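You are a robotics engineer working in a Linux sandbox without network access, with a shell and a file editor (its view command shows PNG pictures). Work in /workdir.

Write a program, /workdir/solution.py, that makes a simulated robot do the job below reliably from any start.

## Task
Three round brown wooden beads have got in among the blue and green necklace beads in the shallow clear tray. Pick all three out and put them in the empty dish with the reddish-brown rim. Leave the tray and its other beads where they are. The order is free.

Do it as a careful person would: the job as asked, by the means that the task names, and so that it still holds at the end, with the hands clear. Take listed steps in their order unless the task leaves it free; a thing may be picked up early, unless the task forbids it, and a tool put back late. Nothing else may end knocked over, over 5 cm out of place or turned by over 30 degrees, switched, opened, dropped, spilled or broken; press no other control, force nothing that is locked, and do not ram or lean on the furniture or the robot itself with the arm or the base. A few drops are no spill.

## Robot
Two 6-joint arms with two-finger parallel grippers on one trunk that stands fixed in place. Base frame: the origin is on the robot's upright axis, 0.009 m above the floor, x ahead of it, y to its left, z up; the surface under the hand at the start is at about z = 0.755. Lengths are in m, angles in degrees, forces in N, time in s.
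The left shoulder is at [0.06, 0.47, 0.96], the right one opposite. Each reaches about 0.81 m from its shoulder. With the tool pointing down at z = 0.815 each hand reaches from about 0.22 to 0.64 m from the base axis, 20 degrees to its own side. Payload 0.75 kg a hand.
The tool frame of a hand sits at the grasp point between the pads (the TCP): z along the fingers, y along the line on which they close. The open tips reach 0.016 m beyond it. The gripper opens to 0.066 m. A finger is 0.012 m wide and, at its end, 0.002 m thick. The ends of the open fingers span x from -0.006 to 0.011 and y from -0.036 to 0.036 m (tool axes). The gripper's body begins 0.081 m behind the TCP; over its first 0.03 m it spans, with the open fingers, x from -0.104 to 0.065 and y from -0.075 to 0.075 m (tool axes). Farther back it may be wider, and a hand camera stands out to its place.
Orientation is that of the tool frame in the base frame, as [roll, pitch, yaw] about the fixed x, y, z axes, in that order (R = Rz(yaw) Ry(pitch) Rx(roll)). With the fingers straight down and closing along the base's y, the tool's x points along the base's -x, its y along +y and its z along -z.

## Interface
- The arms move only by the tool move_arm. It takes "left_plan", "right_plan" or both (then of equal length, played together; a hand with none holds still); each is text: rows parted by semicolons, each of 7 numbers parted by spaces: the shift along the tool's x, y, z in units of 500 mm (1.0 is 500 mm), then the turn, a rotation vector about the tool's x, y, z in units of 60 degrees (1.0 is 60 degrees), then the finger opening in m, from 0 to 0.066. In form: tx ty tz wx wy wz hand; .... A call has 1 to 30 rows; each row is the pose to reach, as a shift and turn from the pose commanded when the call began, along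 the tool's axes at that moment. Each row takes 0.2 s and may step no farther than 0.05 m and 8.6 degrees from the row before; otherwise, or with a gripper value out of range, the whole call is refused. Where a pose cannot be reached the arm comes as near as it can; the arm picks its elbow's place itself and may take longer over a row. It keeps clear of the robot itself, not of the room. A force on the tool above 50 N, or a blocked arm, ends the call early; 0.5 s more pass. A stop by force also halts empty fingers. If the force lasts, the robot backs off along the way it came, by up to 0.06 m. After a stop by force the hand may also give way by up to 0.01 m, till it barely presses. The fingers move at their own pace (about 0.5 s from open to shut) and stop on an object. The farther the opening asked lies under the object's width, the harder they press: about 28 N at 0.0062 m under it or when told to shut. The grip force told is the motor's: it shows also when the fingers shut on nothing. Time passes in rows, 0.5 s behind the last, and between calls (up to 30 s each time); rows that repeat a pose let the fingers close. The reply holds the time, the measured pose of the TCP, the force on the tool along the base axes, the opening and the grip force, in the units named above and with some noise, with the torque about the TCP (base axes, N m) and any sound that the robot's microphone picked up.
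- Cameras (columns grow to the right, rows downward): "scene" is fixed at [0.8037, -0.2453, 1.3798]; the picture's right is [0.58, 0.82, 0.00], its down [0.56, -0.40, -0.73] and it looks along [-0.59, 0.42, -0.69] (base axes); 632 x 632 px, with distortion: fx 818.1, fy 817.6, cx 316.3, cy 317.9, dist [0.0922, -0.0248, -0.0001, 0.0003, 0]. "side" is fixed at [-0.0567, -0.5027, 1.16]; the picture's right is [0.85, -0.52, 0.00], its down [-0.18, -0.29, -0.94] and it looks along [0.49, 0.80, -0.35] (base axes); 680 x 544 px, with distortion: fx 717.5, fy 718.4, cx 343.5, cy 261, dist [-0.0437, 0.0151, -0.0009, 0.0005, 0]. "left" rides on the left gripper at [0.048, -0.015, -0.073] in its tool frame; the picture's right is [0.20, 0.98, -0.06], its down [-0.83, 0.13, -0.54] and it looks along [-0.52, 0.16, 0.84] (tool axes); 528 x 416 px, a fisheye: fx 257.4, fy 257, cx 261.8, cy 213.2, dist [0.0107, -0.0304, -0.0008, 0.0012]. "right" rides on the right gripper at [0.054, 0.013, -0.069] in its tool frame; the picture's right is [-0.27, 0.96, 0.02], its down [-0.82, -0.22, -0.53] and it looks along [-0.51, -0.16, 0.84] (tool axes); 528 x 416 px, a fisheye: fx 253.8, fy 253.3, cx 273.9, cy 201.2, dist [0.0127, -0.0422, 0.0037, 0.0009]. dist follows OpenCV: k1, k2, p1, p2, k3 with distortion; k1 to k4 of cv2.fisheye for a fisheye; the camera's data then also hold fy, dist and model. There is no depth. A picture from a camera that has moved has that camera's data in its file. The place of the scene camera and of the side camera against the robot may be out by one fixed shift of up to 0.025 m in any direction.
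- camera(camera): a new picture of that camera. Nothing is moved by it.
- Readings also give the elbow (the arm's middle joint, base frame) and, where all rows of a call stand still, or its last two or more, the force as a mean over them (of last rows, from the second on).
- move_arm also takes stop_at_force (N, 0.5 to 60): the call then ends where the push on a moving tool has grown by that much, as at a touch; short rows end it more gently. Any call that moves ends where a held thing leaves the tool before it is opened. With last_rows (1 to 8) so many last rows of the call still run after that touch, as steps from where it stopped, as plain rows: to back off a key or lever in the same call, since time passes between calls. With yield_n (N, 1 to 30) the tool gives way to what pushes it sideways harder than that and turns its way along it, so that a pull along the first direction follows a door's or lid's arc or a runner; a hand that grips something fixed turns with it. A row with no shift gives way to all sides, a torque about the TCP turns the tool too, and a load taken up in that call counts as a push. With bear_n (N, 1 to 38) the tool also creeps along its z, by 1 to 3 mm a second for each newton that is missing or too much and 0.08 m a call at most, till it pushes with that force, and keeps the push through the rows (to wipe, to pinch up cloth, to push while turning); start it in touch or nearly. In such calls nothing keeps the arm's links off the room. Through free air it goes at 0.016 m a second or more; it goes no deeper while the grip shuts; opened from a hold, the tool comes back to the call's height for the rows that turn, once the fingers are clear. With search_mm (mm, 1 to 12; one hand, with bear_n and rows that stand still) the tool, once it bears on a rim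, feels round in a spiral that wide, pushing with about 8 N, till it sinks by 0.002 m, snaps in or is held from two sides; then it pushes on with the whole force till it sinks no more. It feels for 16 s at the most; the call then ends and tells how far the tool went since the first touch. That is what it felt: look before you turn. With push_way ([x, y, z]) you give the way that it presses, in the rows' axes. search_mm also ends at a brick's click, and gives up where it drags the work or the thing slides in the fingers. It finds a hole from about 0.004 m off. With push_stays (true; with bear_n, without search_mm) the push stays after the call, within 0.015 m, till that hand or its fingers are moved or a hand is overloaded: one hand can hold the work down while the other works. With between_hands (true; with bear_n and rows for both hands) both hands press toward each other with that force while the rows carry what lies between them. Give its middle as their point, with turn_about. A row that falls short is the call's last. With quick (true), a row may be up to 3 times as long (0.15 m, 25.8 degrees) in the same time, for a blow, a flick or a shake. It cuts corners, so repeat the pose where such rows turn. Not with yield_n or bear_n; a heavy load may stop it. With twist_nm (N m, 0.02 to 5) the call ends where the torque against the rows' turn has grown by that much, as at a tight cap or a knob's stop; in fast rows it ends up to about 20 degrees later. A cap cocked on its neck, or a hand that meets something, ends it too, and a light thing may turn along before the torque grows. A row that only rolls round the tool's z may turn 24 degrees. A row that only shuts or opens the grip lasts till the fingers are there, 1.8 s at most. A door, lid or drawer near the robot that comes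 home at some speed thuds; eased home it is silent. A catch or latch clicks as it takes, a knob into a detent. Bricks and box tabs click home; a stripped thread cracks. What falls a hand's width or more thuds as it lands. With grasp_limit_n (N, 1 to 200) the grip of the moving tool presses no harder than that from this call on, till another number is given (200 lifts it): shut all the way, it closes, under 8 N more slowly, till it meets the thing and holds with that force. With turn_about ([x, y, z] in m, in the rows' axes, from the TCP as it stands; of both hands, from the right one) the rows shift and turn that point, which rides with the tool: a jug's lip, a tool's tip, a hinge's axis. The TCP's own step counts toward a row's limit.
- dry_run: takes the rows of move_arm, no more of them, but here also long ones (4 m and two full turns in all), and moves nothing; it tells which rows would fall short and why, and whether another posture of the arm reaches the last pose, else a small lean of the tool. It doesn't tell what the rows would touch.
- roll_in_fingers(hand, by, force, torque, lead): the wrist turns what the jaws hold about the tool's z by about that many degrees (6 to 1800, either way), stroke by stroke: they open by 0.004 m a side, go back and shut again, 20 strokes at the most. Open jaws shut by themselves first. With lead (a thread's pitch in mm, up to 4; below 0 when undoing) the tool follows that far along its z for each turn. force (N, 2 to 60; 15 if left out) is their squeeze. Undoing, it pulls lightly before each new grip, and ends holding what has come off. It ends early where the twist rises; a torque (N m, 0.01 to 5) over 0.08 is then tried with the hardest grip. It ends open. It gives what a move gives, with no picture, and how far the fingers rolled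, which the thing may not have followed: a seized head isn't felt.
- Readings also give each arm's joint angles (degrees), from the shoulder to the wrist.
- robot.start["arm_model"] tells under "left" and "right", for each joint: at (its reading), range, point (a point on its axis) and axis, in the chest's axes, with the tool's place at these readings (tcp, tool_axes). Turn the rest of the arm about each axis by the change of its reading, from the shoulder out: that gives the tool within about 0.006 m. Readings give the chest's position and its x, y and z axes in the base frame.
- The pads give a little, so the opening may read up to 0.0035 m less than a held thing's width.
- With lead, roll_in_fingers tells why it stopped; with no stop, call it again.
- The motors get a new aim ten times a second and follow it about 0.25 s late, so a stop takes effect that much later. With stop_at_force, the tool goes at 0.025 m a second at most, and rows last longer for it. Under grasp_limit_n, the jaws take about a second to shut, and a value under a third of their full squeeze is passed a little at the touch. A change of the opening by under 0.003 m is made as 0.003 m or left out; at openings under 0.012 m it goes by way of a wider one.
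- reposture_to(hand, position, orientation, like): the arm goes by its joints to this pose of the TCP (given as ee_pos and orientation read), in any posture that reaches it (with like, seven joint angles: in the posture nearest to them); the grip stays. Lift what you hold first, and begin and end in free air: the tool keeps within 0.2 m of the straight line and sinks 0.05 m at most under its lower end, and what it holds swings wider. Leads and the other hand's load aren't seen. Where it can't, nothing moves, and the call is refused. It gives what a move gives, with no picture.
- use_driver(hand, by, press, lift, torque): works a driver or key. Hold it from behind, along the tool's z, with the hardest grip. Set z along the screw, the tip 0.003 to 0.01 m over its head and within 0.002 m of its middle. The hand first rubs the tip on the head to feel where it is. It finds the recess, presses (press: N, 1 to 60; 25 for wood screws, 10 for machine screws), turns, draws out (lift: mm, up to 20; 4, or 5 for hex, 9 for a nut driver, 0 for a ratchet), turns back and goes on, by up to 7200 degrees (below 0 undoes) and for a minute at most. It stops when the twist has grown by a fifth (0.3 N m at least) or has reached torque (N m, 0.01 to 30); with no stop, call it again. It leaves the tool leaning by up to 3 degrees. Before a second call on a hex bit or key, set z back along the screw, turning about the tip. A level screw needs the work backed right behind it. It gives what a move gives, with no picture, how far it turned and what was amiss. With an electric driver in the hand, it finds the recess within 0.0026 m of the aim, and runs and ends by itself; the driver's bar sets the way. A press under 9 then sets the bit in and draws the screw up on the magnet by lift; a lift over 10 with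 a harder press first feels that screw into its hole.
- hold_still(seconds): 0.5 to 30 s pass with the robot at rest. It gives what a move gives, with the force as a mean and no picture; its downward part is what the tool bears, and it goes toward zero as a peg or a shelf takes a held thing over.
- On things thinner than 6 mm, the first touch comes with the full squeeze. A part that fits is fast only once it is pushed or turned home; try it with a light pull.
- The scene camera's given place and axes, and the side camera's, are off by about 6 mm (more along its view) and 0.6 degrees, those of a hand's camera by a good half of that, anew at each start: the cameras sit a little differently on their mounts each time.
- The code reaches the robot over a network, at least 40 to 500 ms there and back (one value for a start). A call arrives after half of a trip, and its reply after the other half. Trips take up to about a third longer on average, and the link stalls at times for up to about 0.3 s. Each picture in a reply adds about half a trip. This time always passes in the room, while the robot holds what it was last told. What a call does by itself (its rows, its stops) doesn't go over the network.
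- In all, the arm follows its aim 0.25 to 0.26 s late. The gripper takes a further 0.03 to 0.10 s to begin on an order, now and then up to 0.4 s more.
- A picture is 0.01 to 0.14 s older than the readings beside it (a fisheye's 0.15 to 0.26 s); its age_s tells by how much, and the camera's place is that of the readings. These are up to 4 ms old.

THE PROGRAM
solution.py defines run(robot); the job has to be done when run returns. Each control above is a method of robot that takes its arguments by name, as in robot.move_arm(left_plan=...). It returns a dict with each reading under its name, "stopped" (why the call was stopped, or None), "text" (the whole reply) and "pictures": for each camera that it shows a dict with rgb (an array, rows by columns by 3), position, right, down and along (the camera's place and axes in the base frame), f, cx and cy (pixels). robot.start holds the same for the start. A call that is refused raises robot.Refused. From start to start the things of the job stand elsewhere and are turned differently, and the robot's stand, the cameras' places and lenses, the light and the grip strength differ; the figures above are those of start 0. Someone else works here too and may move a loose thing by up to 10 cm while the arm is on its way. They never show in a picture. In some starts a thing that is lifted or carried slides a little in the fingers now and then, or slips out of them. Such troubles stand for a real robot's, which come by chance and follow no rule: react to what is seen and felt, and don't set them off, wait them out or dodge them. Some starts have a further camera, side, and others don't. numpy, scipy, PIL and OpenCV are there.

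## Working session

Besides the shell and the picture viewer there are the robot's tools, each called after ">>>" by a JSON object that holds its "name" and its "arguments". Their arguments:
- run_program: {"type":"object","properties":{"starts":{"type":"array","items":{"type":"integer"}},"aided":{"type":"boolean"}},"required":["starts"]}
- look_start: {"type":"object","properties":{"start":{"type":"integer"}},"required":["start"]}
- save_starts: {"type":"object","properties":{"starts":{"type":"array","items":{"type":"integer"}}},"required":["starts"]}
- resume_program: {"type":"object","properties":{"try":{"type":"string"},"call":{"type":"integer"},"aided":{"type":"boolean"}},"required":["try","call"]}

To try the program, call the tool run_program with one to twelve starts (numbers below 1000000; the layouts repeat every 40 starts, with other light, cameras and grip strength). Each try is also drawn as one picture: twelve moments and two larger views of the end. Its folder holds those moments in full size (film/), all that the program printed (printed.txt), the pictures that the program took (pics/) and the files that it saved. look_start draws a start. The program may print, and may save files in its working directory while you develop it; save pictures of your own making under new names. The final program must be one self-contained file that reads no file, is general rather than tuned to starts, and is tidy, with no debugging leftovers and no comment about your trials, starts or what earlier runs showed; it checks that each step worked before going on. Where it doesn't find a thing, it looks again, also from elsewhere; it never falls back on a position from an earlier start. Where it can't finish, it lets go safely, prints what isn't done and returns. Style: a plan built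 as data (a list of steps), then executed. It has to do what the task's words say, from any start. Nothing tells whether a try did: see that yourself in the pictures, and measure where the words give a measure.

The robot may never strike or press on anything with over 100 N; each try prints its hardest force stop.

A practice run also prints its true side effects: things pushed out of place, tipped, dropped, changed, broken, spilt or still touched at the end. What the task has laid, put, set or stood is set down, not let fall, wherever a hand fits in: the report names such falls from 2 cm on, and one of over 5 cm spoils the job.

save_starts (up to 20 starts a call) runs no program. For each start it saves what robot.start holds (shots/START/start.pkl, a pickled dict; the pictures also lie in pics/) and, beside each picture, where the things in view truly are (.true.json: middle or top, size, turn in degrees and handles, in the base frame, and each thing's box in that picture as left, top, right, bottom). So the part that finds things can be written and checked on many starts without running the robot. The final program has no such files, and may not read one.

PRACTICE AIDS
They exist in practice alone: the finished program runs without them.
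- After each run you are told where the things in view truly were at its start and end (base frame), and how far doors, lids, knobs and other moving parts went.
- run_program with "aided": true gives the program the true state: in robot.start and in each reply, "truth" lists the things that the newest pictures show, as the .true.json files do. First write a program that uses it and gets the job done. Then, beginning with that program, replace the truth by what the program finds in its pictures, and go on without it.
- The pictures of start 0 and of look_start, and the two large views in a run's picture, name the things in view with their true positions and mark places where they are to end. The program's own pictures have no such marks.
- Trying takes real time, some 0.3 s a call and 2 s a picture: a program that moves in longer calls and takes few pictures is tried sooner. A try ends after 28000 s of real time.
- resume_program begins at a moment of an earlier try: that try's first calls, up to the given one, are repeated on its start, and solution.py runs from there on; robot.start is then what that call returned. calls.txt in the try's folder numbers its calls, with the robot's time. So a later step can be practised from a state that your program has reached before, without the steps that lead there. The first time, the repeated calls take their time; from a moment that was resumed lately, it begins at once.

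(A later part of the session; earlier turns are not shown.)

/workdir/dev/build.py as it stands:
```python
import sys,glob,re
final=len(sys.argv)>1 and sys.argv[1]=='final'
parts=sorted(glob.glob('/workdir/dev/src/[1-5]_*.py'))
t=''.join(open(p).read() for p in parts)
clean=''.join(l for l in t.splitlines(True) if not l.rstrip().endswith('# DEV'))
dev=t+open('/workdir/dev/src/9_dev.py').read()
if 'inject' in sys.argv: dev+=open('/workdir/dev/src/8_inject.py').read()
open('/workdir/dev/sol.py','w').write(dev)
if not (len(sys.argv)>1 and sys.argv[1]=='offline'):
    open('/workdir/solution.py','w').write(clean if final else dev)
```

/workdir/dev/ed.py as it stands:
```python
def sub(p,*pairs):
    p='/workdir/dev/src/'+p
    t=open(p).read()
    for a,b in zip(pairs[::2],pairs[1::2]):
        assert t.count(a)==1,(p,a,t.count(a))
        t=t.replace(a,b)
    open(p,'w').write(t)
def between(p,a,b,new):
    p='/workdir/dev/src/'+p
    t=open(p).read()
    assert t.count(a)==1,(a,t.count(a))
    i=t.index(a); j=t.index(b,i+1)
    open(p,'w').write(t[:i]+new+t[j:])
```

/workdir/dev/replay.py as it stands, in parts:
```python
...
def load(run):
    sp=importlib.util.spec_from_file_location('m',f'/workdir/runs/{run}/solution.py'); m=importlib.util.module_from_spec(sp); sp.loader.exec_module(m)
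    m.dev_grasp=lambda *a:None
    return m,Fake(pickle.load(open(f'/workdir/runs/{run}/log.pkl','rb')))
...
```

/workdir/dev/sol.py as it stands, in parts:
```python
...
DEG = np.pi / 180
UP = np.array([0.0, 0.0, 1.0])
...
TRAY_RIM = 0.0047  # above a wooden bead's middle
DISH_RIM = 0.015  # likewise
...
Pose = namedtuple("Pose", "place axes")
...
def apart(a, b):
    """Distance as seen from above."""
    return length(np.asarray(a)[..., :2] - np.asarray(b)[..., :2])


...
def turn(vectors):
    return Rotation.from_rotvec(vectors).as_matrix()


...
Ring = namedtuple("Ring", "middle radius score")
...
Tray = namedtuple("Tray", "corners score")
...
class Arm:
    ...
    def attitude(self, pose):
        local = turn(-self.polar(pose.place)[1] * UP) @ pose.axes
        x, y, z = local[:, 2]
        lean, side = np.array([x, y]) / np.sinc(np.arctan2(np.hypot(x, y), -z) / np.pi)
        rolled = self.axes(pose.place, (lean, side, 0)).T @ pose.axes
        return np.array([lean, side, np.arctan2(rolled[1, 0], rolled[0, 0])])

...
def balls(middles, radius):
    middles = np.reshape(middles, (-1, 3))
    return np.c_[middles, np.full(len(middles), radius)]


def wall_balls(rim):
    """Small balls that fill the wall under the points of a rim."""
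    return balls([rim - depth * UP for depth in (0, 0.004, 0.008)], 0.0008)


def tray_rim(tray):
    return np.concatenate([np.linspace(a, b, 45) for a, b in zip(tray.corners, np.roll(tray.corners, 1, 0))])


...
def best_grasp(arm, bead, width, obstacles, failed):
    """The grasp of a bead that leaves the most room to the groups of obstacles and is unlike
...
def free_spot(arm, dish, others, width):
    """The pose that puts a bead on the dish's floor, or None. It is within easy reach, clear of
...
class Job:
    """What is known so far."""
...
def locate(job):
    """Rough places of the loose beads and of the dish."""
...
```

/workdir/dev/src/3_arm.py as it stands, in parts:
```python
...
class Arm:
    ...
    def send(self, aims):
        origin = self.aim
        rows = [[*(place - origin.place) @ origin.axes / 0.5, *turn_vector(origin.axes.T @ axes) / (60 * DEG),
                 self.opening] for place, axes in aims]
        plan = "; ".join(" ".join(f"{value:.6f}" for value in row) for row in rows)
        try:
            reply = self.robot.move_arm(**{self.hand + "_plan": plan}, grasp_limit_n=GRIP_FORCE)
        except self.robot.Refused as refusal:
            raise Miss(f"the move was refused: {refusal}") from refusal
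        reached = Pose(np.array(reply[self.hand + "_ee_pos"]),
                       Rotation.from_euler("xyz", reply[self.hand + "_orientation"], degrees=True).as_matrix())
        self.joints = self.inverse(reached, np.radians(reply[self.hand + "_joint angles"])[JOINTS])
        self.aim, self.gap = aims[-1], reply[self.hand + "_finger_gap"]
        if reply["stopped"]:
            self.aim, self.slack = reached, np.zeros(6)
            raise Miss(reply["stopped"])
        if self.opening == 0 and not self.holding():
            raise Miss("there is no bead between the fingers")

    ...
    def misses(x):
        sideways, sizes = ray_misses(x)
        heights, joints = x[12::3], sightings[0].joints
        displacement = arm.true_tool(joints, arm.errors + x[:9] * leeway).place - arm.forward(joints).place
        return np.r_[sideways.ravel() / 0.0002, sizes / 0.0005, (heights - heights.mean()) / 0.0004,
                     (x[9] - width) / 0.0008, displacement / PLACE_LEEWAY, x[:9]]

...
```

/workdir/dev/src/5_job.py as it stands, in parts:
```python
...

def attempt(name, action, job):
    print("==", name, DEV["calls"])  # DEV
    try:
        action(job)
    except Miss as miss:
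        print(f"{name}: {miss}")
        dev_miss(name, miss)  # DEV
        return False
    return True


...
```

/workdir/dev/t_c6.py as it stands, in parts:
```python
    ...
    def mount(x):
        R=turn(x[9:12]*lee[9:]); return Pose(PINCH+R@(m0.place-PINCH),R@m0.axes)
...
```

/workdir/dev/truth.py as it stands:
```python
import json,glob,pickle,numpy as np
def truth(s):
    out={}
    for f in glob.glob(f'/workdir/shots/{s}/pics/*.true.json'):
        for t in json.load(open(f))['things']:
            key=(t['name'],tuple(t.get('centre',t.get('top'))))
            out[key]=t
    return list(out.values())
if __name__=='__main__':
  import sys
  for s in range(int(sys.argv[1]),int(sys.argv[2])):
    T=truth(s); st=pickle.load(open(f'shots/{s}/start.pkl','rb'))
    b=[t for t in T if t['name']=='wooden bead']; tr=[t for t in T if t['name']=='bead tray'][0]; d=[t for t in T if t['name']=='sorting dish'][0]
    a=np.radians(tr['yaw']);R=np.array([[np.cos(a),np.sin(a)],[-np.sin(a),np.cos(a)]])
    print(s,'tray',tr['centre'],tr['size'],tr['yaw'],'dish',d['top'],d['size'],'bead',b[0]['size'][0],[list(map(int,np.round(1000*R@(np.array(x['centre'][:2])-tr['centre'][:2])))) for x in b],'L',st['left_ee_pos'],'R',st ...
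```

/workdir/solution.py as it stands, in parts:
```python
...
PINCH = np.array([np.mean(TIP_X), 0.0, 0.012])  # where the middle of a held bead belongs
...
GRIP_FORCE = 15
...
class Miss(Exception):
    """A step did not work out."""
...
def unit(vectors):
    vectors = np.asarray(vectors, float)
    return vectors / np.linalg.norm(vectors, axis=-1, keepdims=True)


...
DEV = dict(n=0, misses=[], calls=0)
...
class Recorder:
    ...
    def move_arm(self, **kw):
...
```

```bash
cd /workdir/dev; cat > t_all.py <<'E'
import pickle,time,types,sys,os,io,contextlib
from sol import *
from truth import truth
def one(s):
    st=pickle.load(open(f'../shots/{s}/start.pkl','rb'));T=truth(s)
    B=np.array([t['centre'] for t in T if t['name']=='wooden bead']);D=[t for t in T if 'top' in t and t['name']=='sorting dish']; tr=[t for t in T if t['name']=='bead tray']
    if not D or not tr or len(B)<1: return f'{s} NOT IN VIEW {len(B)} {len(D)} {len(tr)}'
    D,tr=D[0],tr[0]
    job=Job(types.SimpleNamespace(start=st))
    try:
        with contextlib.redirect_stdout(io.StringIO()): locate(job)
        loc='g%2.0f/%+3.0f d%2.0f'%(apart(job.group,B.mean(0))*1e3,(job.group-B.mean(0))[2]*1e3,apart(job.dish.middle,D['top'])*1e3)
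    except Miss as m: loc='MISS '+str(m)
    job.group=B.mean(0); w=tr['size'][0]/5.52
    dish=Ring(np.r_[D['top'][:2],job.group[2]+DISH_RIM],0.052,1)
    arm=min(job.arms,key=lambda arm:max(apart(job.group, arm.shoulder) + 0.03, apart(dish.middle, arm.shoulder) - 0.01))
    R=turn(np.radians(tr['yaw'])*UP); c=np.r_[tr['centre'][:2],job.group[2]+TRAY_RIM]
    tray=Tray(c+(np.array([[-1,-1,0],[1,-1,0],[1,1,0],[-1,1,0]])*(np.r_[tr['size'][:2],0]-.001)/2)@R.T,1)
    out=[]; head='%6d L%2d %s n%d %s z%.2f rb%.2f rd%.2f xd%.2f'%(s,s%40,loc,len(B),arm.hand[0],B[0,2],apart(B,arm.shoulder).max(),apart(dish.middle,arm.shoulder),dish.middle[0])
    while len(B):
        gs=[best_grasp(arm,b,w,[wall_balls(tray_rim(tray)),balls(np.delete(B,k,0),w/2)],[]) for k,b in enumerate(B)]
        if not any(gs): out.append('NONE');break
        k=int(np.argmin([g.cost if g else 99 for g in gs]));g=gs[k];B=np.delete(B,k,0)
        out.append('%.1f/%.0f'%(g.cost,arm.attitude(Pose(g.bead,g.axes))[0]/DEG))
    inn=[]; out.append('|')
    for _ in range(3):
        p=free_spot(arm,dish,inn,w)
        if p is None: out.append('NONE');break
        inn.append(p.place); out.append('%.0f'%(arm.attitude(p)[0]/DEG))
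    return head+' '+' '.join(out)
if __name__=='__main__':
    from multiprocessing import Pool
    S=list(map(int,sys.argv[1:]))
    with Pool(2) as p:
        for l in p.imap(one,sorted(S,key=lambda s:s%40)): print(l,flush=True)
E
time OMP_NUM_THREADS=1 python t_all.py 645240 773561 25642 776363 452204 496645 606486 277207 940408 55529 269690 370491 550052 394493 129294 47295 4976 50617 146258 959219 186580 627661 721262 228183 273824 419825 255666 935347 173908 862189 766590 811111 114632 379153 604394 475355 640596 650917 637758 62159 920904 535122 867755 263487 349616 844944 182642 65395 361447 653296 120864 835802 330075 221287 524496 860064 849002 837835 296967 21696
```

```text
645240 L 0 g 9/+11 d 8 n3 l z0.77 rb0.62 rd0.53 xd0.31 0.1/4 0.2/8 0.6/16 | 4 0 0
773561 L 1 g19/+18 d 9 n3 r z0.74 rb0.63 rd0.41 xd0.34 0.2/12 0.2/12 0.3/16 | 0 0 0
 25642 L 2 g 9/+17 d 2 n3 l z0.73 rb0.68 rd0.71 xd0.35 0.3/20 0.5/32 1.0/16 | 44 38 32
535122 L 2 g10/+13 d14 n3 l z0.73 rb0.68 rd0.71 xd0.35 0.3/20 0.5/32 1.0/16 | 44 38 32
182642 L 2 g15/+21 d10 n3 l z0.73 rb0.68 rd0.71 xd0.35 0.3/20 0.4/32 1.0/16 | 38 38 32
835802 L 2 g12/+17 d 4 n3 l z0.73 rb0.68 rd0.71 xd0.35 0.3/20 0.4/32 1.0/16 | 38 38 32
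849002 L 2 g12/+13 d14 n3 l z0.73 rb0.68 rd0.71 xd0.35 0.3/20 0.4/32 1.0/16 | 40 36 32
776363 L 3 g 5/+15 d 6 n3 l z0.72 rb0.55 rd0.58 xd0.28 0.2/20 0.2/-4 0.0/0 | 6 -4 4
452204 L 4 g20/+12 d13 n3 l z0.80 rb0.71 rd0.67 xd0.46 0.2/32 0.6/36 1.5/32 | 30 28 22
496645 L 5 g 7/+18 d 4 n3 l z0.75 rb0.63 rd0.66 xd0.29 0.0/12 0.1/16 0.3/12 | 30 24 22
606486 L 6 g 4/ +9 d12 n3 l z0.73 rb0.38 rd0.48 xd0.36 0.1/-12 0.2/8 -0.0/0 | 0 2 2
277207 L 7 g23/+31 d 2 n3 l z0.85 rb0.74 rd0.58 xd0.48 0.9/36 1.3/44 2.9/28 | 12 8 6
263487 L 7 g14/+23 d14 n3 l z0.81 rb0.74 rd0.58 xd0.48 0.8/32 1.4/44 2.5/28 | 12 8 4
361447 L 7 g 7/+19 d11 n3 l z0.85 rb0.74 rd0.58 xd0.48 0.9/32 1.4/44 2.9/28 | 12 8 6
221287 L 7 g 7/+23 d 7 n3 l z0.81 rb0.74 rd0.58 xd0.48 0.8/32 1.4/44 2.8/28 | 12 8 4
296967 L 7 g 9/+19 d 2 n3 l z0.85 rb0.74 rd0.58 xd0.48 0.9/36 1.4/44 2.6/28 | 12 8 6
940408 L 8 g 5/ +2 d 8 n3 l z0.66 rb0.32 rd0.43 xd0.32 0.2/-4 -0.0/-4 0.2/-0 | 0 0 0
 55529 L 9 g15/ +8 d 8 n3 l z0.88 rb0.73 rd0.63 xd0.43 0.8/36 1.6/40 2.1/44 | 24 22 16
269690 L10 g 7/+11 d 7 n3 r z0.77 rb0.67 rd0.40 xd0.28 0.3/28 1.0/16 0.2/16 | -8 -4 -2
370491 L11 g11/+14 d 6 n3 r z0.83 rb0.71 rd0.48 xd0.46 0.8/24 0.9/32 0.4/36 | 0 0 2
550052 L12 g13/ +5 d16 n3 l z0.74 rb0.56 rd0.65 xd0.31 0.0/0 0.2/0 0.2/4 | 26 26 20
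394493 L13 g 7/+13 d12 n3 l z0.72 rb0.44 rd0.36 xd0.41 0.2/0 0.2/-20 0.3/-20 | 0 0 0
129294 L14 g10/+20 d 4 n3 l z0.77 rb0.60 rd0.71 xd0.33 0.0/8 0.0/8 0.1/0 | 40 36 32
 47295 L15 g20/ +2 d22 n3 l z0.68 rb0.40 rd0.38 xd0.34 0.1/4 -0.0/0 0.2/-8 | 0 0 0
  4976 L16 g 8/+17 d 5 n3 l z0.71 rb0.64 rd0.61 xd0.36 0.2/12 0.3/20 0.4/20 | 18 14 10
349616 L16 g15/ +1 d 8 n3 l z0.71 rb0.64 rd0.61 xd0.36 0.2/12 0.3/20 0.4/20 | 18 14 10
653296 L16 g 7/+17 d 3 n3 l z0.71 rb0.64 rd0.61 xd0.36 0.2/12 0.3/20 0.4/20 | 18 14 10
524496 L16 g13/ +5 d 7 n3 l z0.71 rb0.64 rd0.61 xd0.36 0.2/12 0.3/20 0.4/24 | 18 14 10
 21696 L16 g 9/+17 d13 n3 l z0.71 rb0.64 rd0.61 xd0.36 0.2/12 0.3/20 0.4/20 | 18 14 10
 50617 L17 g13/ +4 d18 n3 r z0.76 rb0.53 rd0.34 xd0.32 -0.0/0 0.2/8 0.2/8 | 0 0 0
146258 L18 g 5/+13 d 4 n3 l z0.73 rb0.57 rd0.68 xd0.28 -0.0/0 0.0/0 0.2/8 | 40 36 28
959219 L19 g 9/+15 d 2 n3 r z0.75 rb0.62 rd0.35 xd0.27 0.1/16 0.1/8 0.2/8 | -20 -8 -8
186580 L20 g 6/+10 d21 n3 l z0.74 rb0.60 rd0.61 xd0.28 0.2/12 0.4/4 0.1/0 | 14 14 6
627661 L21 g 1/+13 d15 n3 l z0.67 rb0.61 rd0.46 xd0.25 0.2/8 0.1/8 0.2/16 | -18 -16 -14
721262 L22 g 3/+11 d10 n3 l z0.74 rb0.36 rd0.41 xd0.33 -0.0/0 0.1/4 0.4/-12 | 0 0 0
228183 L23 g 9/ +4 d20 n3 l z0.75 rb0.36 rd0.40 xd0.33 0.0/-8 -0.0/0 0.1/-0 | 0 0 0
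273824 L24 g 4/ +9 d32 n3 l z0.70 rb0.56 rd0.68 xd0.30 0.2/8 0.2/-4 0.8/8 | 40 38 32
920904 L24 g10/+17 d 4 n3 l z0.70 rb0.56 rd0.68 xd0.30 0.2/8 0.2/-4 0.8/8 | 40 38 32
844944 L24 g 4/ +5 d 2 n3 l z0.70 rb0.56 rd0.68 xd0.30 0.2/8 0.2/-4 0.8/8 | 40 36 32
120864 L24 g14/+21 d21 n3 l z0.70 rb0.56 rd0.68 xd0.30 0.2/8 0.2/-4 0.8/8 | 40 36 32
860064 L24 g 3/ +9 d11 n3 l z0.70 rb0.56 rd0.68 xd0.30 0.2/8 0.2/-4 0.8/8 | 40 36 32
419825 L25 g 4/+22 d 2 n3 r z0.71 rb0.67 rd0.51 xd0.30 0.4/32 1.2/20 0.2/20 | -4 -4 2
255666 L26 g 9/+13 d10 n3 l z0.71 rb0.53 rd0.62 xd0.29 0.1/0 -0.0/0 0.2/-0 | 18 14 10
935347 L27 g 2/ +9 d 8 n3 r z0.78 rb0.54 rd0.37 xd0.42 0.1/-0 0.0/0 0.1/-0 | 0 0 0
173908 L28 g14/ +8 d 4 n3 l z0.80 rb0.70 rd0.62 xd0.56 0.3/28 0.6/32 1.9/32 | 18 16 12
862189 L29 g11/+18 d10 n3 l z0.88 rb0.64 rd0.65 xd0.48 0.2/20 0.3/16 0.1/12 | 28 26 20
766590 L30 g 8/+18 d 8 n3 l z0.86 rb0.70 rd0.60 xd0.47 0.4/28 1.1/24 1.7/32 | 16 12 8
811111 L31 g 5/+24 d 3 n3 l z0.75 rb0.64 rd0.64 xd0.32 0.4/8 0.4/16 0.1/20 | 24 22 16
114632 L32 g 4/+20 d 9 n3 l z0.74 rb0.59 rd0.69 xd0.38 0.0/8 0.2/-0 1.9/4 | 40 32 26
379153 L33 g13/+16 d 9 n3 l z0.74 rb0.55 rd0.66 xd0.34 0.0/0 0.1/-0 0.2/-0 | 30 28 22
604394 L34 g10/+17 d19 n3 l z0.88 rb0.68 rd0.61 xd0.42 0.2/24 0.5/32 0.7/20 | 18 16 12
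475355 L35 g 3/+11 d 8 n3 l z0.75 rb0.68 rd0.71 xd0.33 0.2/32 0.5/16 0.9/24 | 44 38 32
867755 L35 g14/+23 d13 n3 l z0.75 rb0.68 rd0.71 xd0.33 0.2/32 0.5/16 0.9/24 | 38 34 30
 65395 L35 g10/+15 d13 n3 l z0.75 rb0.68 rd0.71 xd0.33 0.2/32 0.5/16 0.9/24 | 38 34 30
330075 L35 g 4/+23 d 4 n3 l z0.75 rb0.68 rd0.71 xd0.33 0.2/32 0.5/16 0.9/24 | 40 36 30
837835 L35 g11/+19 d 2 n3 l z0.75 rb0.68 rd0.71 xd0.33 0.2/32 0.5/16 0.9/24 | 38 34 32
640596 L36 g 4/+15 d14 n3 l z0.67 rb0.35 rd0.44 xd0.30 0.1/0 -0.0/0 0.2/-8 | -4 -4 0
650917 L37 g 2/+15 d 9 n3 l z0.77 rb0.61 rd0.56 xd0.32 0.1/8 0.1/8 0.2/-4 | 6 4 2
637758 L38 g 4/+16 d19 n3 l z0.76 rb0.61 rd0.70 xd0.64 0.2/16 0.2/4 0.0/0 | 40 38 32
 62159 L39 g 9/+12 d16 n3 r z0.79 rb0.64 rd0.39 xd0.43 0.3/16 0.2/16 0.4/12 | 0 0 0
real	2m31.142s
user	4m44.475s
sys	0m9.376s
```

```bash
cd /workdir/dev; python build.py; cat >> ../solution.py <<'E'


_choose = choose_grasp


def choose_grasp(job):
    _choose(job)
    error = -0.007 if job.arm.hand == "left" else 0.008
    g = job.grasp
    job.grasp = g._replace(bead=g.bead + error * g.axes @ unit(PINCH + 0.05 * UP - job.arm.mount.place))
    DEV["misses"].append(f"INJECT {error} trim {job.extra_depth}")
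E
```

```text
(no output)
```

>>> {"name": "run_program", "arguments": {"starts": [0,1], "aided": true}}

```text
start 0: the program ran to its end; ended at 311 s after 157 calls; force stops 0; side effects: none; picture: runs/022_start0/film.png
truly, at the start (base frame, m): wooden bead middle [0.518, 0.074, 0.765], turned -47.0 degrees; sorting dish top [0.308, 0.003, 0.759], turned -135.0 degrees; wooden bead middle [0.531, 0.112, 0.765], turned -89.0 degrees; wooden bead middle [0.562, 0.098, 0.765], turned -57.0 degrees; bead tray middle [0.527, 0.096, 0.762], turned -30.0 degrees; tare key of the scale middle [0.409, 0.364, 0.773], slid to -0.0 (shut 0.0, open 0.001); large pearl bead middle [0.512, 0.275, 0.764], turned 78.0 degrees; large pearl bead middle [0.516, 0.286, 0.764], turned 4.0 degrees; large pearl bead middle [0.519, 0.266, 0.764], turned 41.0 degrees; large pearl bead middle [0.52, 0.296, 0.764], turned 115.0 degrees; large pearl bead middle [0.523, 0.276, 0.764], turned -60.0 degrees; large pearl bead middle [0.528, 0.287, 0.764], turned 41.0 degrees; large pearl bead middle [0.53, 0.267, 0.764], turned 152.0 degrees; pearl dish middle [0.529, 0.272, 0.767], turned -33.0 degrees; large pearl bead middle [0.532, 0.298, 0.764], turned -171.0 degrees; bead scale middle [0.446, 0.406, 0.765], turned -79.0 degrees
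truly, at the end (base frame, m): wooden bead middle [0.301, 0.014, 0.768], turned 20.0 degrees; sorting dish top [0.312, -0.004, 0.759], turned -135.0 degrees; wooden bead middle [0.317, -0.023, 0.768], turned -164.0 degrees; wooden bead middle [0.327, 0.0, 0.767], turned 7.0 degrees; bead tray middle [0.525, 0.098, 0.762], turned -30.0 degrees; lid middle [0.457, 0.663, 0.941], turned -61.0 degrees; power key of the scale middle [0.396, 0.431, 0.773], slid to -0.0 (shut 0.0, open 0.001); tare key of the scale middle [0.409, 0.364, 0.773], slid to -0.0 (shut 0.0, open 0.001); bottle of distilled water middle [0.457, 0.663, 0.85], turned -61.0 degrees; bead scale middle [0.446, 0.406, 0.765], turned -79.0 degrees; chain-nose pliers middle [0.521, -0.494, 0.759], turned -29.0 degrees; arm of the pliers middle [0.519, -0.463, 0.759], turned to 0.0 degrees (shut 0.0, open 30.0); tweezers middle [0.561, -0.38, 0.759], turned 5.0 degrees; leaf of the tweezers middle [0.554, -0.376, 0.759], turned to -0.0 degrees (shut 0.0, open 5.0); bead box middle [0.488, -0.269, 0.769], turned -95.0 degrees; start key of the ultrasonic cleaner middle [0.65, 0.546, 0.862], slid to -0.0 (shut 0.0, open 0.002)
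truly, parts that move: tare key of the scale slides from 0 (shut) to 1 (open) mm: -0 at the start, -0 to -0 on the way, -0 at the end; power key of the scale slides from 0 (shut) to 1 (open) mm: -0 at the start, -0 to -0 on the way, -0 at the end; leaf of the tweezers turns from 0 (shut) to 5 (open) degrees: -0 at the start, -0 to -0 on the way, -0 at the end; start key of the ultrasonic cleaner slides from 0 (shut) to 2 (open) mm: -0 at the start, -0 to -0 on the way, -0 at the end; arm of the pliers turns from 0 (shut) to 30 (open) degrees: 0 at the start, 0 to 0 on the way, 0 at the end
Done: all three wooden beads lie in the dish.
SUMMARY calls 158 time 310.8 cpu 15 ['INJECT -0.007 trim 0.0', 'INJECT -0.007 trim 0.0', 'INJECT -0.007 trim 0.0']

start 1: the program ran to its end; ended at 345 s after 196 calls; force stops 0; side effects: none; picture: runs/022_start1/film.png
truly, at the start (base frame, m): wooden bead middle [0.454, 0.02, 0.704], turned 59.0 degrees; sorting dish top [0.344, -0.18, 0.698], turned 127.0 degrees; wooden bead middle [0.475, -0.015, 0.704], turned -178.0 degrees; wooden bead middle [0.453, -0.02, 0.704], turned -178.0 degrees; bead tray middle [0.465, -0.002, 0.702], turned -161.0 degrees; crystal bead middle [0.405, 0.021, 0.698], turned -95.0 degrees; pearl bead middle [0.423, 0.015, 0.7], turned -170.0 degrees; speckled bead middle [0.431, 0.013, 0.701], turned 99.0 degrees; speckled bead middle [0.421, 0.006, 0.701], turned 126.0 degrees; faceted bead middle [0.488, 0.033, 0.7], turned -139.0 degrees; small crystal bead middle [0.445, 0.008, 0.698], turned -172.0 degrees; crystal bead middle [0.432, -0.005, 0.7], turned -165.0 degrees; small crystal bead middle [0.456, 0.004, 0.698], turned -172.0 degrees; large pearl bead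 middle [0.526, 0.17, 0.704], turned 74.0 degrees; large pearl bead middle [0.533, 0.16, 0.704], turned 37.0 degrees; small crystal bead middle [0.452, -0.003, 0.698], turned -157.0 degrees
truly, at the end (base frame, m): wooden bead middle [0.353, -0.167, 0.706], turned -5.0 degrees; sorting dish top [0.347, -0.178, 0.698], turned 127.0 degrees; wooden bead middle [0.345, -0.192, 0.706], turned 113.0 degrees; wooden bead middle [0.324, -0.196, 0.706], turned 87.0 degrees; bead tray middle [0.47, 0.007, 0.702], turned -161.0 degrees; lid middle [0.541, 0.584, 0.853], turned -87.0 degrees; power key of the scale middle [0.418, 0.352, 0.713], slid to -0.0 (shut 0.0, open 0.001); arm of the pliers middle [0.42, -0.546, 0.699], turned to -0.0 degrees (shut 0.0, open 30.0); leaf of the tweezers middle [0.442, -0.494, 0.699], turned to -0.0 degrees (shut 0.0, open 5.0); tweezers middle [0.449, -0.498, 0.699], turned 7.0 degrees; small crystal bead middle [0.401, -0.363, 0.698], turned -104.0 degrees; pearl bead middle [0.415, -0.366, 0.699], turned -104.0 degrees; faceted bead middle [0.378, -0.33, 0.7], turned -30.0 degrees; pearl bead middle [0.387, -0.335, 0.699], turned 17.0 degrees; chain-nose pliers middle [0.439, -0.572, 0.699], turned 4.0 degrees; oval bead middle [0.388, -0.325, 0.702], turned -67.0 degrees
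truly, parts that move: power key of the scale slides from 0 (shut) to 1 (open) mm: -0 at the start, -0 to -0 on the way, -0 at the end; arm of the pliers turns from 0 (shut) to 30 (open) degrees: -0 at the start, -0 to -0 on the way, -0 at the end; leaf of the tweezers turns from 0 (shut) to 5 (open) degrees: -0 at the start, -0 to -0 on the way, -0 at the end
Done: all three wooden beads lie in the dish.
SUMMARY calls 197 time 345.1 cpu 17 ['INJECT 0.008 trim 0.0', '40 close in: the fingers do not settle on the bead', 'INJECT 0.008 trim -0.0015', 'INJECT 0.008 trim -0.0015', 'INJECT 0.008 trim -0.0015']
```

```bash
cd /workdir/dev; python build.py inject
```

```text
(no output)
```

>>> {"name": "run_program", "arguments": {"starts": [3,19,28], "aided": true}}

```text
start 3: the program ran to its end; ended at 567 s after 262 calls; force stops 0; side effects: none; picture: runs/023_start3/film.png
truly, at the start (base frame, m): wooden bead middle [0.512, 0.159, 0.721], turned 28.0 degrees; sorting dish top [0.279, -0.062, 0.716], turned -66.0 degrees; wooden bead middle [0.474, 0.172, 0.721], turned -63.0 degrees; wooden bead middle [0.482, 0.195, 0.721], turned 142.0 degrees; bead tray middle [0.49, 0.168, 0.719], turned 59.0 degrees; sorting dish middle [0.279, -0.062, 0.724], turned -66.0 degrees; large pearl bead middle [0.413, 0.299, 0.721], turned 24.0 degrees; large pearl bead middle [0.409, 0.317, 0.721], turned -13.0 degrees; large pearl bead middle [0.417, 0.309, 0.721], turned 98.0 degrees; large pearl bead middle [0.412, 0.328, 0.721], turned 24.0 degrees; large pearl bead middle [0.42, 0.32, 0.721], turned -114.0 degrees; large pearl bead middle [0.428, 0.312, 0.721], turned -151.0 degrees; pearl dish middle [0.42, 0.313, 0.724], turned -87.0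 degrees; large pearl bead middle [0.435, 0.303, 0.721], turned 172.0 degrees; large pearl bead middle [0.423, 0.331, 0.721], turned -50.0 degrees; large pearl bead middle [0.431, 0.323, 0.721], turned -13.0 degrees
truly, at the end (base frame, m): wooden bead middle [0.26, -0.072, 0.724], turned 123.0 degrees; sorting dish top [0.284, -0.062, 0.716], turned -66.0 degrees; wooden bead middle [0.293, -0.06, 0.724], turned -28.0 degrees; wooden bead middle [0.302, -0.083, 0.724], turned 92.0 degrees; bead tray middle [0.489, 0.168, 0.719], turned 59.0 degrees; lid middle [0.435, 0.688, 0.898], turned -72.0 degrees; power key of the scale middle [0.335, 0.45, 0.73], slid to -0.0 (shut 0.0, open 0.001); tare key of the scale middle [0.362, 0.388, 0.73], slid to -0.0 (shut 0.0, open 0.001); bead scale middle [0.389, 0.437, 0.722], turned -67.0 degrees; bottle of distilled water middle [0.435, 0.688, 0.807], turned -72.0 degrees; large pearl bead middle [0.412, 0.328, 0.721], turned 24.0 degrees; large pearl bead middle [0.423, 0.331, 0.721], turned -50.0 degrees; chain-nose pliers middle [0.504, -0.409, 0.716], turned -41.0 degrees; large pearl bead middle [0.409, 0.317, 0.721], turned -13.0 degrees; large pearl bead middle [0.434, 0.334, 0.721], turned 61.0 degrees; large pearl bead middle [0.42, 0.32, 0.721], turned -114.0 degrees
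truly, parts that move: power key of the scale slides from 0 (shut) to 1 (open) mm: -0 at the start, -0 to -0 on the way, -0 at the end; tare key of the scale slides from 0 (shut) to 1 (open) mm: -0 at the start, -0 to -0 on the way, -0 at the end
Done: all three wooden beads lie in the dish.
SUMMARY calls 260 time 566.7 cpu 32 ['INJECT tray [ 0.0031 -0.0899  0.    ]', '28 close in: injected', '58 carry: there is no bead between the fingers', '133 lift: there is no bead between the fingers', 'INJECT dish [0.0331 0.0837 0.    ]', '206 carry: there is no bead between the fingers']

start 19: the program ran to its end; ended at 584 s after 271 calls; force stops 0; side effects: none; picture: runs/023_start19/film.png
truly, at the start (base frame, m): wooden bead middle [0.504, -0.049, 0.749], turned 34.0 degrees; sorting dish top [0.266, -0.188, 0.743], turned 176.0 degrees; wooden bead middle [0.465, -0.028, 0.749], turned 34.0 degrees; wooden bead middle [0.483, -0.011, 0.749], turned 54.0 degrees; bead tray middle [0.482, -0.035, 0.747], turned 50.0 degrees; sorting dish middle [0.266, -0.188, 0.752], turned 176.0 degrees; crystal bead middle [0.402, -0.346, 0.744], turned -62.0 degrees; speckled bead middle [0.398, -0.358, 0.746], turned 49.0 degrees; faceted bead middle [0.415, -0.348, 0.745], turned -25.0 degrees; small crystal bead middle [0.389, -0.356, 0.743], turned 123.0 degrees; pearl bead middle [0.406, -0.354, 0.745], turned -163.0 degrees; pearl bead middle [0.389, -0.364, 0.745], turned -52.0 degrees; flower pendant middle [0.489, -0.234, 0.744], turned -95.0 degrees; pearl bead middle [0.413, -0.359, 0.745], turned 59.0 degrees; pearl bead middle [0.406, -0.363, 0.745], turned 123.0 degrees; pearl bead middle [0.397, -0.367, 0.745], turned 86.0 degrees
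truly, at the end (base frame, m): wooden bead middle [0.288, -0.172, 0.752], turned -95.0 degrees; sorting dish top [0.274, -0.19, 0.743], turned 177.0 degrees; wooden bead middle [0.245, -0.19, 0.753], turned 8.0 degrees; wooden bead middle [0.286, -0.202, 0.752], turned -33.0 degrees; bead tray middle [0.482, -0.034, 0.747], turned 50.0 degrees; power key of the scale middle [0.407, 0.372, 0.759], slid to -0.0 (shut 0.0, open 0.002); faceted bead middle [0.388, -0.386, 0.745], turned -25.0 degrees; pearl bead middle [0.398, -0.39, 0.745], turned 22.0 degrees; arm of the pliers middle [0.353, -0.584, 0.743], turned to 0.0 degrees (shut 0.0, open 30.0); oval bead middle [0.398, -0.38, 0.747], turned -62.0 degrees; small crystal bead middle [0.416, -0.419, 0.743], turned -99.0 degrees; pearl bead middle [0.39, -0.372, 0.745], turned -126.0 degrees; crystal bead middle [0.407, -0.387, 0.744], turned 12.0 degrees; bead box middle [0.416, -0.387, 0.753], turned -99.0 degrees; pearl bead middle [0.389, -0.364, 0.745], turned -52.0 degrees; pearl bead middle [0.397, -0.367, 0.745], turned 86.0 degrees
truly, parts that move: power key of the scale slides from 0 (shut) to 2 (open) mm: -0 at the start, -0 to -0 on the way, -0 at the end; tare key of the scale slides from 0 (shut) to 2 (open) mm: -0 at the start, -0 to -0 on the way, -0 at the end; arm of the pliers turns from 0 (shut) to 30 (open) degrees: 0 at the start, 0 to 0 on the way, 0 at the end
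Done: all three wooden beads lie in the dish.
SUMMARY calls 269 time 584.3 cpu 26 ['INJECT tray [0.0703 0.0563 0.    ]', '28 close in: injected', '58 carry: there is no bead between the fingers', '133 lift: there is no bead between the fingers', 'INJECT dish [-0.0507  0.0744  0.    ]', '218 carry: there is no bead between the fingers']

start 28: the program ran to its end; ended at 490 s after 263 calls; force stops 0; side effects: none; picture: runs/023_start28/film.png
truly, at the start (base frame, m): wooden bead middle [0.48, -0.093, 0.8], turned -115.0 degrees; sorting dish top [0.562, 0.1, 0.794], turned -96.0 degrees; wooden bead middle [0.444, -0.112, 0.8], turned 52.0 degrees; wooden bead middle [0.435, -0.091, 0.8], turned 56.0 degrees; bead tray middle [0.455, -0.1, 0.797], turned 119.0 degrees; speckled bead middle [0.456, -0.055, 0.795], turned 50.0 degrees; crystal bead middle [0.447, -0.068, 0.795], turned 115.0 degrees; small crystal bead middle [0.442, -0.074, 0.793], turned 149.0 degrees; pearl bead middle [0.465, -0.055, 0.795], turned 111.0 degrees; speckled bead middle [0.464, -0.064, 0.795], turned 20.0 degrees; small crystal bead middle [0.452, -0.087, 0.793], turned 123.0 degrees; small crystal bead middle [0.462, -0.079, 0.793], turned 108.0 degrees; small crystal bead middle [0.46, -0.09, 0.793], turned 109.0 degrees; small crystal bead middle [0.461, -0.099, 0.793], turned 104.0 degrees; small crystal bead middle [0.458, -0.105, 0.793], turned 149.0 degrees; small crystal bead middle [0.45, -0.124, 0.793], turned 119.0 degrees
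truly, at the end (base frame, m): wooden bead middle [0.547, 0.105, 0.802], turned 179.0 degrees; sorting dish top [0.565, 0.097, 0.794], turned -96.0 degrees; wooden bead middle [0.579, 0.108, 0.802], turned -147.0 degrees; wooden bead middle [0.564, 0.073, 0.803], turned 119.0 degrees; bead tray middle [0.46, -0.102, 0.797], turned 120.0 degrees; lid middle [0.55, 0.677, 0.983], turned -91.0 degrees; power key of the scale middle [0.488, 0.427, 0.808], slid to -0.0 (shut 0.0, open 0.001); tare key of the scale middle [0.504, 0.359, 0.808], slid to -0.0 (shut 0.0, open 0.001); bead scale middle [0.54, 0.403, 0.8], turned -77.0 degrees; leaf of the tweezers middle [0.544, -0.435, 0.794], turned to -0.0 degrees (shut 0.0, open 5.0); bottle of distilled water middle [0.55, 0.677, 0.889], turned -91.0 degrees; tweezers middle [0.553, -0.434, 0.794], turned 43.0 degrees; large pearl bead middle [0.525, 0.278, 0.799], turned 29.0 degrees; large pearl bead middle [0.536, 0.282, 0.799], turned -45.0 degrees; large pearl bead middle [0.523, 0.266, 0.799], turned -8.0 degrees; large pearl bead middle [0.534, 0.27, 0.799], turned -109.0 degrees
truly, parts that move: power key of the scale slides from 0 (shut) to 1 (open) mm: -0 at the start, -0 to -0 on the way, -0 at the end; tare key of the scale slides from 0 (shut) to 1 (open) mm: -0 at the start, -0 to -0 on the way, -0 at the end; leaf of the tweezers turns from 0 (shut) to 5 (open) degrees: -0 at the start, -0 to -0 on the way, -0 at the end
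Done: all three wooden beads lie in the dish.
SUMMARY calls 261 time 489.6 cpu 23 ['INJECT tray [-0.0346  0.0831  0.    ]', '30 close in: the bead is no longer where it was', '59 carry: there is no bead between the fingers', '127 lift: there is no bead between the fingers', 'INJECT dish [0.0139 0.0889 0.    ]', '202 carry: there is no bead between the fingers']
```

```bash
cd /workdir/dev; python build.py final; cd ..; wc solution.py; awk 'length>120{print FILENAME":"FNR": "length}' solution.py; grep -n "print(\|DEV\|truth\|open(\|pickle" solution.py; python - <<'E'
import ast,re,collections
src=open('/workdir/solution.py').read(); t=ast.parse(src)
names=collections.Counter(re.findall(r'[A-Za-z_][A-Za-z_0-9]*',re.sub(r'#.*','',src)))
defs=set()
for n in ast.walk(t):
    if isinstance(n,(ast.FunctionDef,ast.ClassDef)): defs.add(n.name)
    if isinstance(n,ast.Name) and isinstance(n.ctx,ast.Store): defs.add(n.id)
    if isinstance(n,ast.Attribute) and isinstance(n.ctx,ast.Store): defs.add(n.attr)
    if isinstance(n,ast.alias): defs.add(n.asname or n.name)
print('used once:',[d for d in defs if names[d]<2])
for f in ast.walk(t):
    if isinstance(f,ast.FunctionDef):
        st={n.id for n in ast.walk(f) if isinstance(n,ast.Name) and isinstance(n.ctx,ast.Store)}|{a.arg for a in f.args.args}
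        ld={n.id for n in ast.walk(f) if isinstance(n,ast.Name) and isinstance(n.ctx,ast.Load)}
        if st-ld-{'_','self'}: print(f.name,st-ld)
E
sed -n 1,75p solution.py; grep -n "true_tool" solution.py
```

```text
 1308  7512 60993 solution.py
1282:        print(f"{name}: {miss}")
1304:        print("Not done: the hand could not be taken clear.")
1306:        print(f"Not done: {BEAD_COUNT - len(job.in_dish)} of the wooden beads are not in the dish.")
1308:        print("Done: all three wooden beads lie in the dish.")
used once: ['run']
"""Pick the three wooden beads out of the clear tray and set them down in the brown-rimmed dish.

All cameras together give rough places. The working arm then calibrates itself on its own
fingertips and on the beads, plans each grasp around the tray's walls and the other beads, and
closes in under its hand camera. Lengths are in metres, angles in radians.
"""
from collections import Counter, deque, namedtuple
from copy import copy
from functools import partial
from itertools import chain, combinations, cycle, product

import cv2
import numpy as np
from scipy import ndimage
from scipy.optimize import least_squares, linear_sum_assignment, lsq_linear
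from scipy.spatial.transform import Rotation

DEG = np.pi / 180
UP = np.array([0.0, 0.0, 1.0])

# Rough sizes of the things; the pictures and touch refine them.
BEAD_COUNT = 3
BEAD_WIDTH = 0.0177
TRAY_LENGTHS, TRAY_WIDTHS = (5.0, 6.0), (3.7, 4.5)  # in bead widths
TRAY_RIM = 0.0047  # above a wooden bead's middle
DISH_RIM = 0.015  # likewise
DISH_DEPTH = 0.021
DISH_RADII = (0.044, 0.064)
BENCH_HEIGHTS = np.arange(0.5, 1.05, 0.004)

# The robot. Tool frame: z along the fingers, y along their closing line.
OPEN = 0.066
EMPTY_GAP = 0.0125  # fingers that shut farther hold no wooden bead
TIP_Z = 0.016
TIP_X = (-0.00154, 0.00825)
TIP_THICKNESS = 0.00186
EDGE_SLOPE, FACE_SLOPE, BACK_SLOPE, BACK_EDGE_SLOPE = 0.3465, 0.0926, 0.4254, 0.2046
PINCH = np.array([np.mean(TIP_X), 0.0, 0.012])  # where the middle of a held bead belongs
HAND_SPHERES = np.array([[0, 0.055, -0.095, 0.03], [0, -0.055, -0.095, 0.03],
                         [-0.085, 0, -0.125, 0.035], [0, 0, -0.14, 0.04], [0, 0, -0.2, 0.045]])
STAND_FRONT, STAND_TOP = 0.18, 0.835
TOOL_DOWN = np.diag([-1.0, 1.0, -1.0])
JOINTS = [0, 1, 3, 4, 5, 6]  # the readings that move
RANGE_MARGIN = 1.7 * DEG  # friction stops a joint this far short of its range's end
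LEAST_FOLD = 8 * DEG  # half the elbow's bend
MOST_ROLL = 125 * DEG
PLAY = np.array([0.12, 0, 0.42, 0.2, 0.25, 0.2]) * DEG  # how far friction keeps each joint behind its aim
PLAY_PER_REACH = np.array([0, 2.3, 0, 0, 0, 0]) * DEG
REVERSAL_COSTS = np.array([1, 25, 8, 1, 3, 0])
ARM_LEEWAY = np.array([1.5, 1.5, 1.5, 3, 2.5, 3, 0.25, 0.25, 0.25]) * DEG  # likely size of an arm's errors
PLACE_LEEWAY = 0.005  # and how far they are likely to displace the tool

# The way of working.
GRIP_FORCE = 15
CARRY_HEIGHT = 0.043
RELEASE = 0.008  # how much wider than a bead the fingers open in the dish
RING_SEEN, TRAY_SEEN = 0.2, 0.33  # least scores
MOST_MISSES = 16
LOOKOUT_HEIGHT = 0.28
LOOKOUTS = [(0.24, 0), (0.36, 40), (0.3, -25), (0.42, 15)]  # distance from the shoulder, degrees inward
# Viewpoints: distance of the fingers, side lean and roll in degrees.
CALIBRATION_VIEWS = [(0.12, 0, 0), (0.08, 0, -60), (0.08, -18, -20), (0.065, 0, 0), (0.08, 18, 20), (0.08, 0, 60)]
SURVEY_VIEWS = [(0.075, 0, -50), (0.075, 0, 0), (0.075, 0, 50)]
RUN_UP = 0.05
# Stages of closing in from there: distance to go, and the miss allowed along the tool's axes.
APPROACH = [(0.03, (0.003, 0.003, 0.006)), (0.015, (0.0012, 0.001, 0.003)),
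            (0.007, (0.0015, 0.0015, 0.003)), (0.0, (0.0018, 0.0018, 0.0012))]
LENIENCES = np.linspace(1, 1.8, 7)  # the allowed miss grows with each move at a stage
MOST_SHORTFALL = 0.011  # if these moves fall short by more in all, something is in the way

Pose = namedtuple("Pose", "place axes")


class Miss(Exception):
    """A step did not work out."""
583:    def true_tool(self, joints, errors):
587:        place, axes = self.true_tool(joints, errors)
592:        place, axes = self.true_tool(self.joints, self.errors)
790:        displacement = arm.true_tool(joints, arm.errors + x[:9] * leeway).place - arm.forward(joints).place
```

```bash
cd /workdir/dev; sed -i 's/true_tool/corrected/g' src/*.py; python - <<'E'
from ed import *
sub('3_arm.py','''        try:
            reply = self.robot.move_arm(**{self.hand + "_plan": plan}, grasp_limit_n=GRIP_FORCE)
        except self.robot.Refused as refusal:
            raise Miss(f"the move was refused: {refusal}") from refusal
''','''        reply = self.robot.move_arm(**{self.hand + "_plan": plan}, grasp_limit_n=GRIP_FORCE)
''','''    def corrected(self, joints, errors):
''','''    def corrected(self, joints, errors):
        """The tool's pose at these joint readings, given their errors."""
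''')
sub('5_job.py','''def attempt(name, action, job):
''','''def attempt(name, action, job):
    """Whether an action works out. A refused call and a fit without a solution count as misses."""
''','''    except Miss as miss:
        print(f"{name}: {miss}")''','''    except (Miss, job.robot.Refused, ValueError) as miss:
        print(f"{name}: {miss}")''')
E
python build.py final; cd ..; awk 'length>120{print FILENAME":"FNR": "length}' solution.py; python -c "import solution"; md5sum solution.py; tail -75 solution.py
```

```text
6e65d2d19ecc927685217b64331ad4d2  solution.py
        back_off(job)
        go_to_lookout(job, job.arm, LOOKOUTS[0])


# ---------------------------------------------------------------- the plan

# A step is skipped unless it is needed. After its misses, the plan goes back to each of its retries in turn.
Step = namedtuple("Step", "name action needed retries")


def build_plan():
    def unfinished(job):
        return len(job.in_dish) < BEAD_COUNT

    def is_low(job):
        return job.holding() and job.arm.pinch().place[2] < job.grasp.bead[2] + 0.015

    def bead_steps(count):
        def to_place(job):
            return len(job.in_dish) < count

        def to_fetch(job):
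            return to_place(job) and not job.holding()

        return [Step("survey", survey, to_fetch, ["survey", "locate"]),
                Step("choose a grasp", choose_grasp, to_fetch, ["locate"]),
                Step("close in", close_in, to_fetch, ["survey"]),
                Step("grip", grip, to_fetch, ["survey"]),
                Step("lift", lift, is_low, ["survey"]),
                Step("carry", carry, to_place, ["inspect the dish"]),
                Step("lower", lower, to_place, ["inspect the dish"]),
                Step("let go", let_go, to_place, ["inspect the dish"]),
                Step("confirm", partial(confirm, count=count), to_place, ["inspect the dish"])]

    plan = [Step("locate", locate, unfinished, ["locate"]),
            Step("choose the arm", choose_arm, unfinished, ["locate"]),
            Step("calibrate", calibrate, lambda job: not job.calibrated, ["calibrate", "locate"]),
            Step("inspect the dish", inspect_dish, unfinished, ["locate"])]
    for count in range(1, BEAD_COUNT + 1):
        plan += bead_steps(count)
    return plan


def attempt(name, action, job):
    """Whether an action works out. A refused call and a fit without a solution count as misses."""
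    try:
        action(job)
    except (Miss, job.robot.Refused, ValueError) as miss:
        print(f"{name}: {miss}")
        return False
    return True


def execute(plan, job):
    index, misses = 0, Counter()
    while index < len(plan) and sum(misses.values()) < MOST_MISSES:
        step = plan[index]
        if not step.needed(job) or attempt(step.name, step.action, job):
            index += 1
            continue
        retry = step.retries[misses[index] % len(step.retries)]
        misses[index] += 1
        attempt("recover", recover, job)
        index = max(i for i in range(index + 1) if plan[i].name == retry)


def run(robot):
    job = Job(robot)
    execute(build_plan(), job)
    if not any(attempt("withdraw", withdraw, job) for _ in range(3)):
        print("Not done: the hand could not be taken clear.")
    if len(job.in_dish) < BEAD_COUNT:
        print(f"Not done: {BEAD_COUNT - len(job.in_dish)} of the wooden beads are not in the dish.")
    else:
        print("Done: all three wooden beads lie in the dish.")
```

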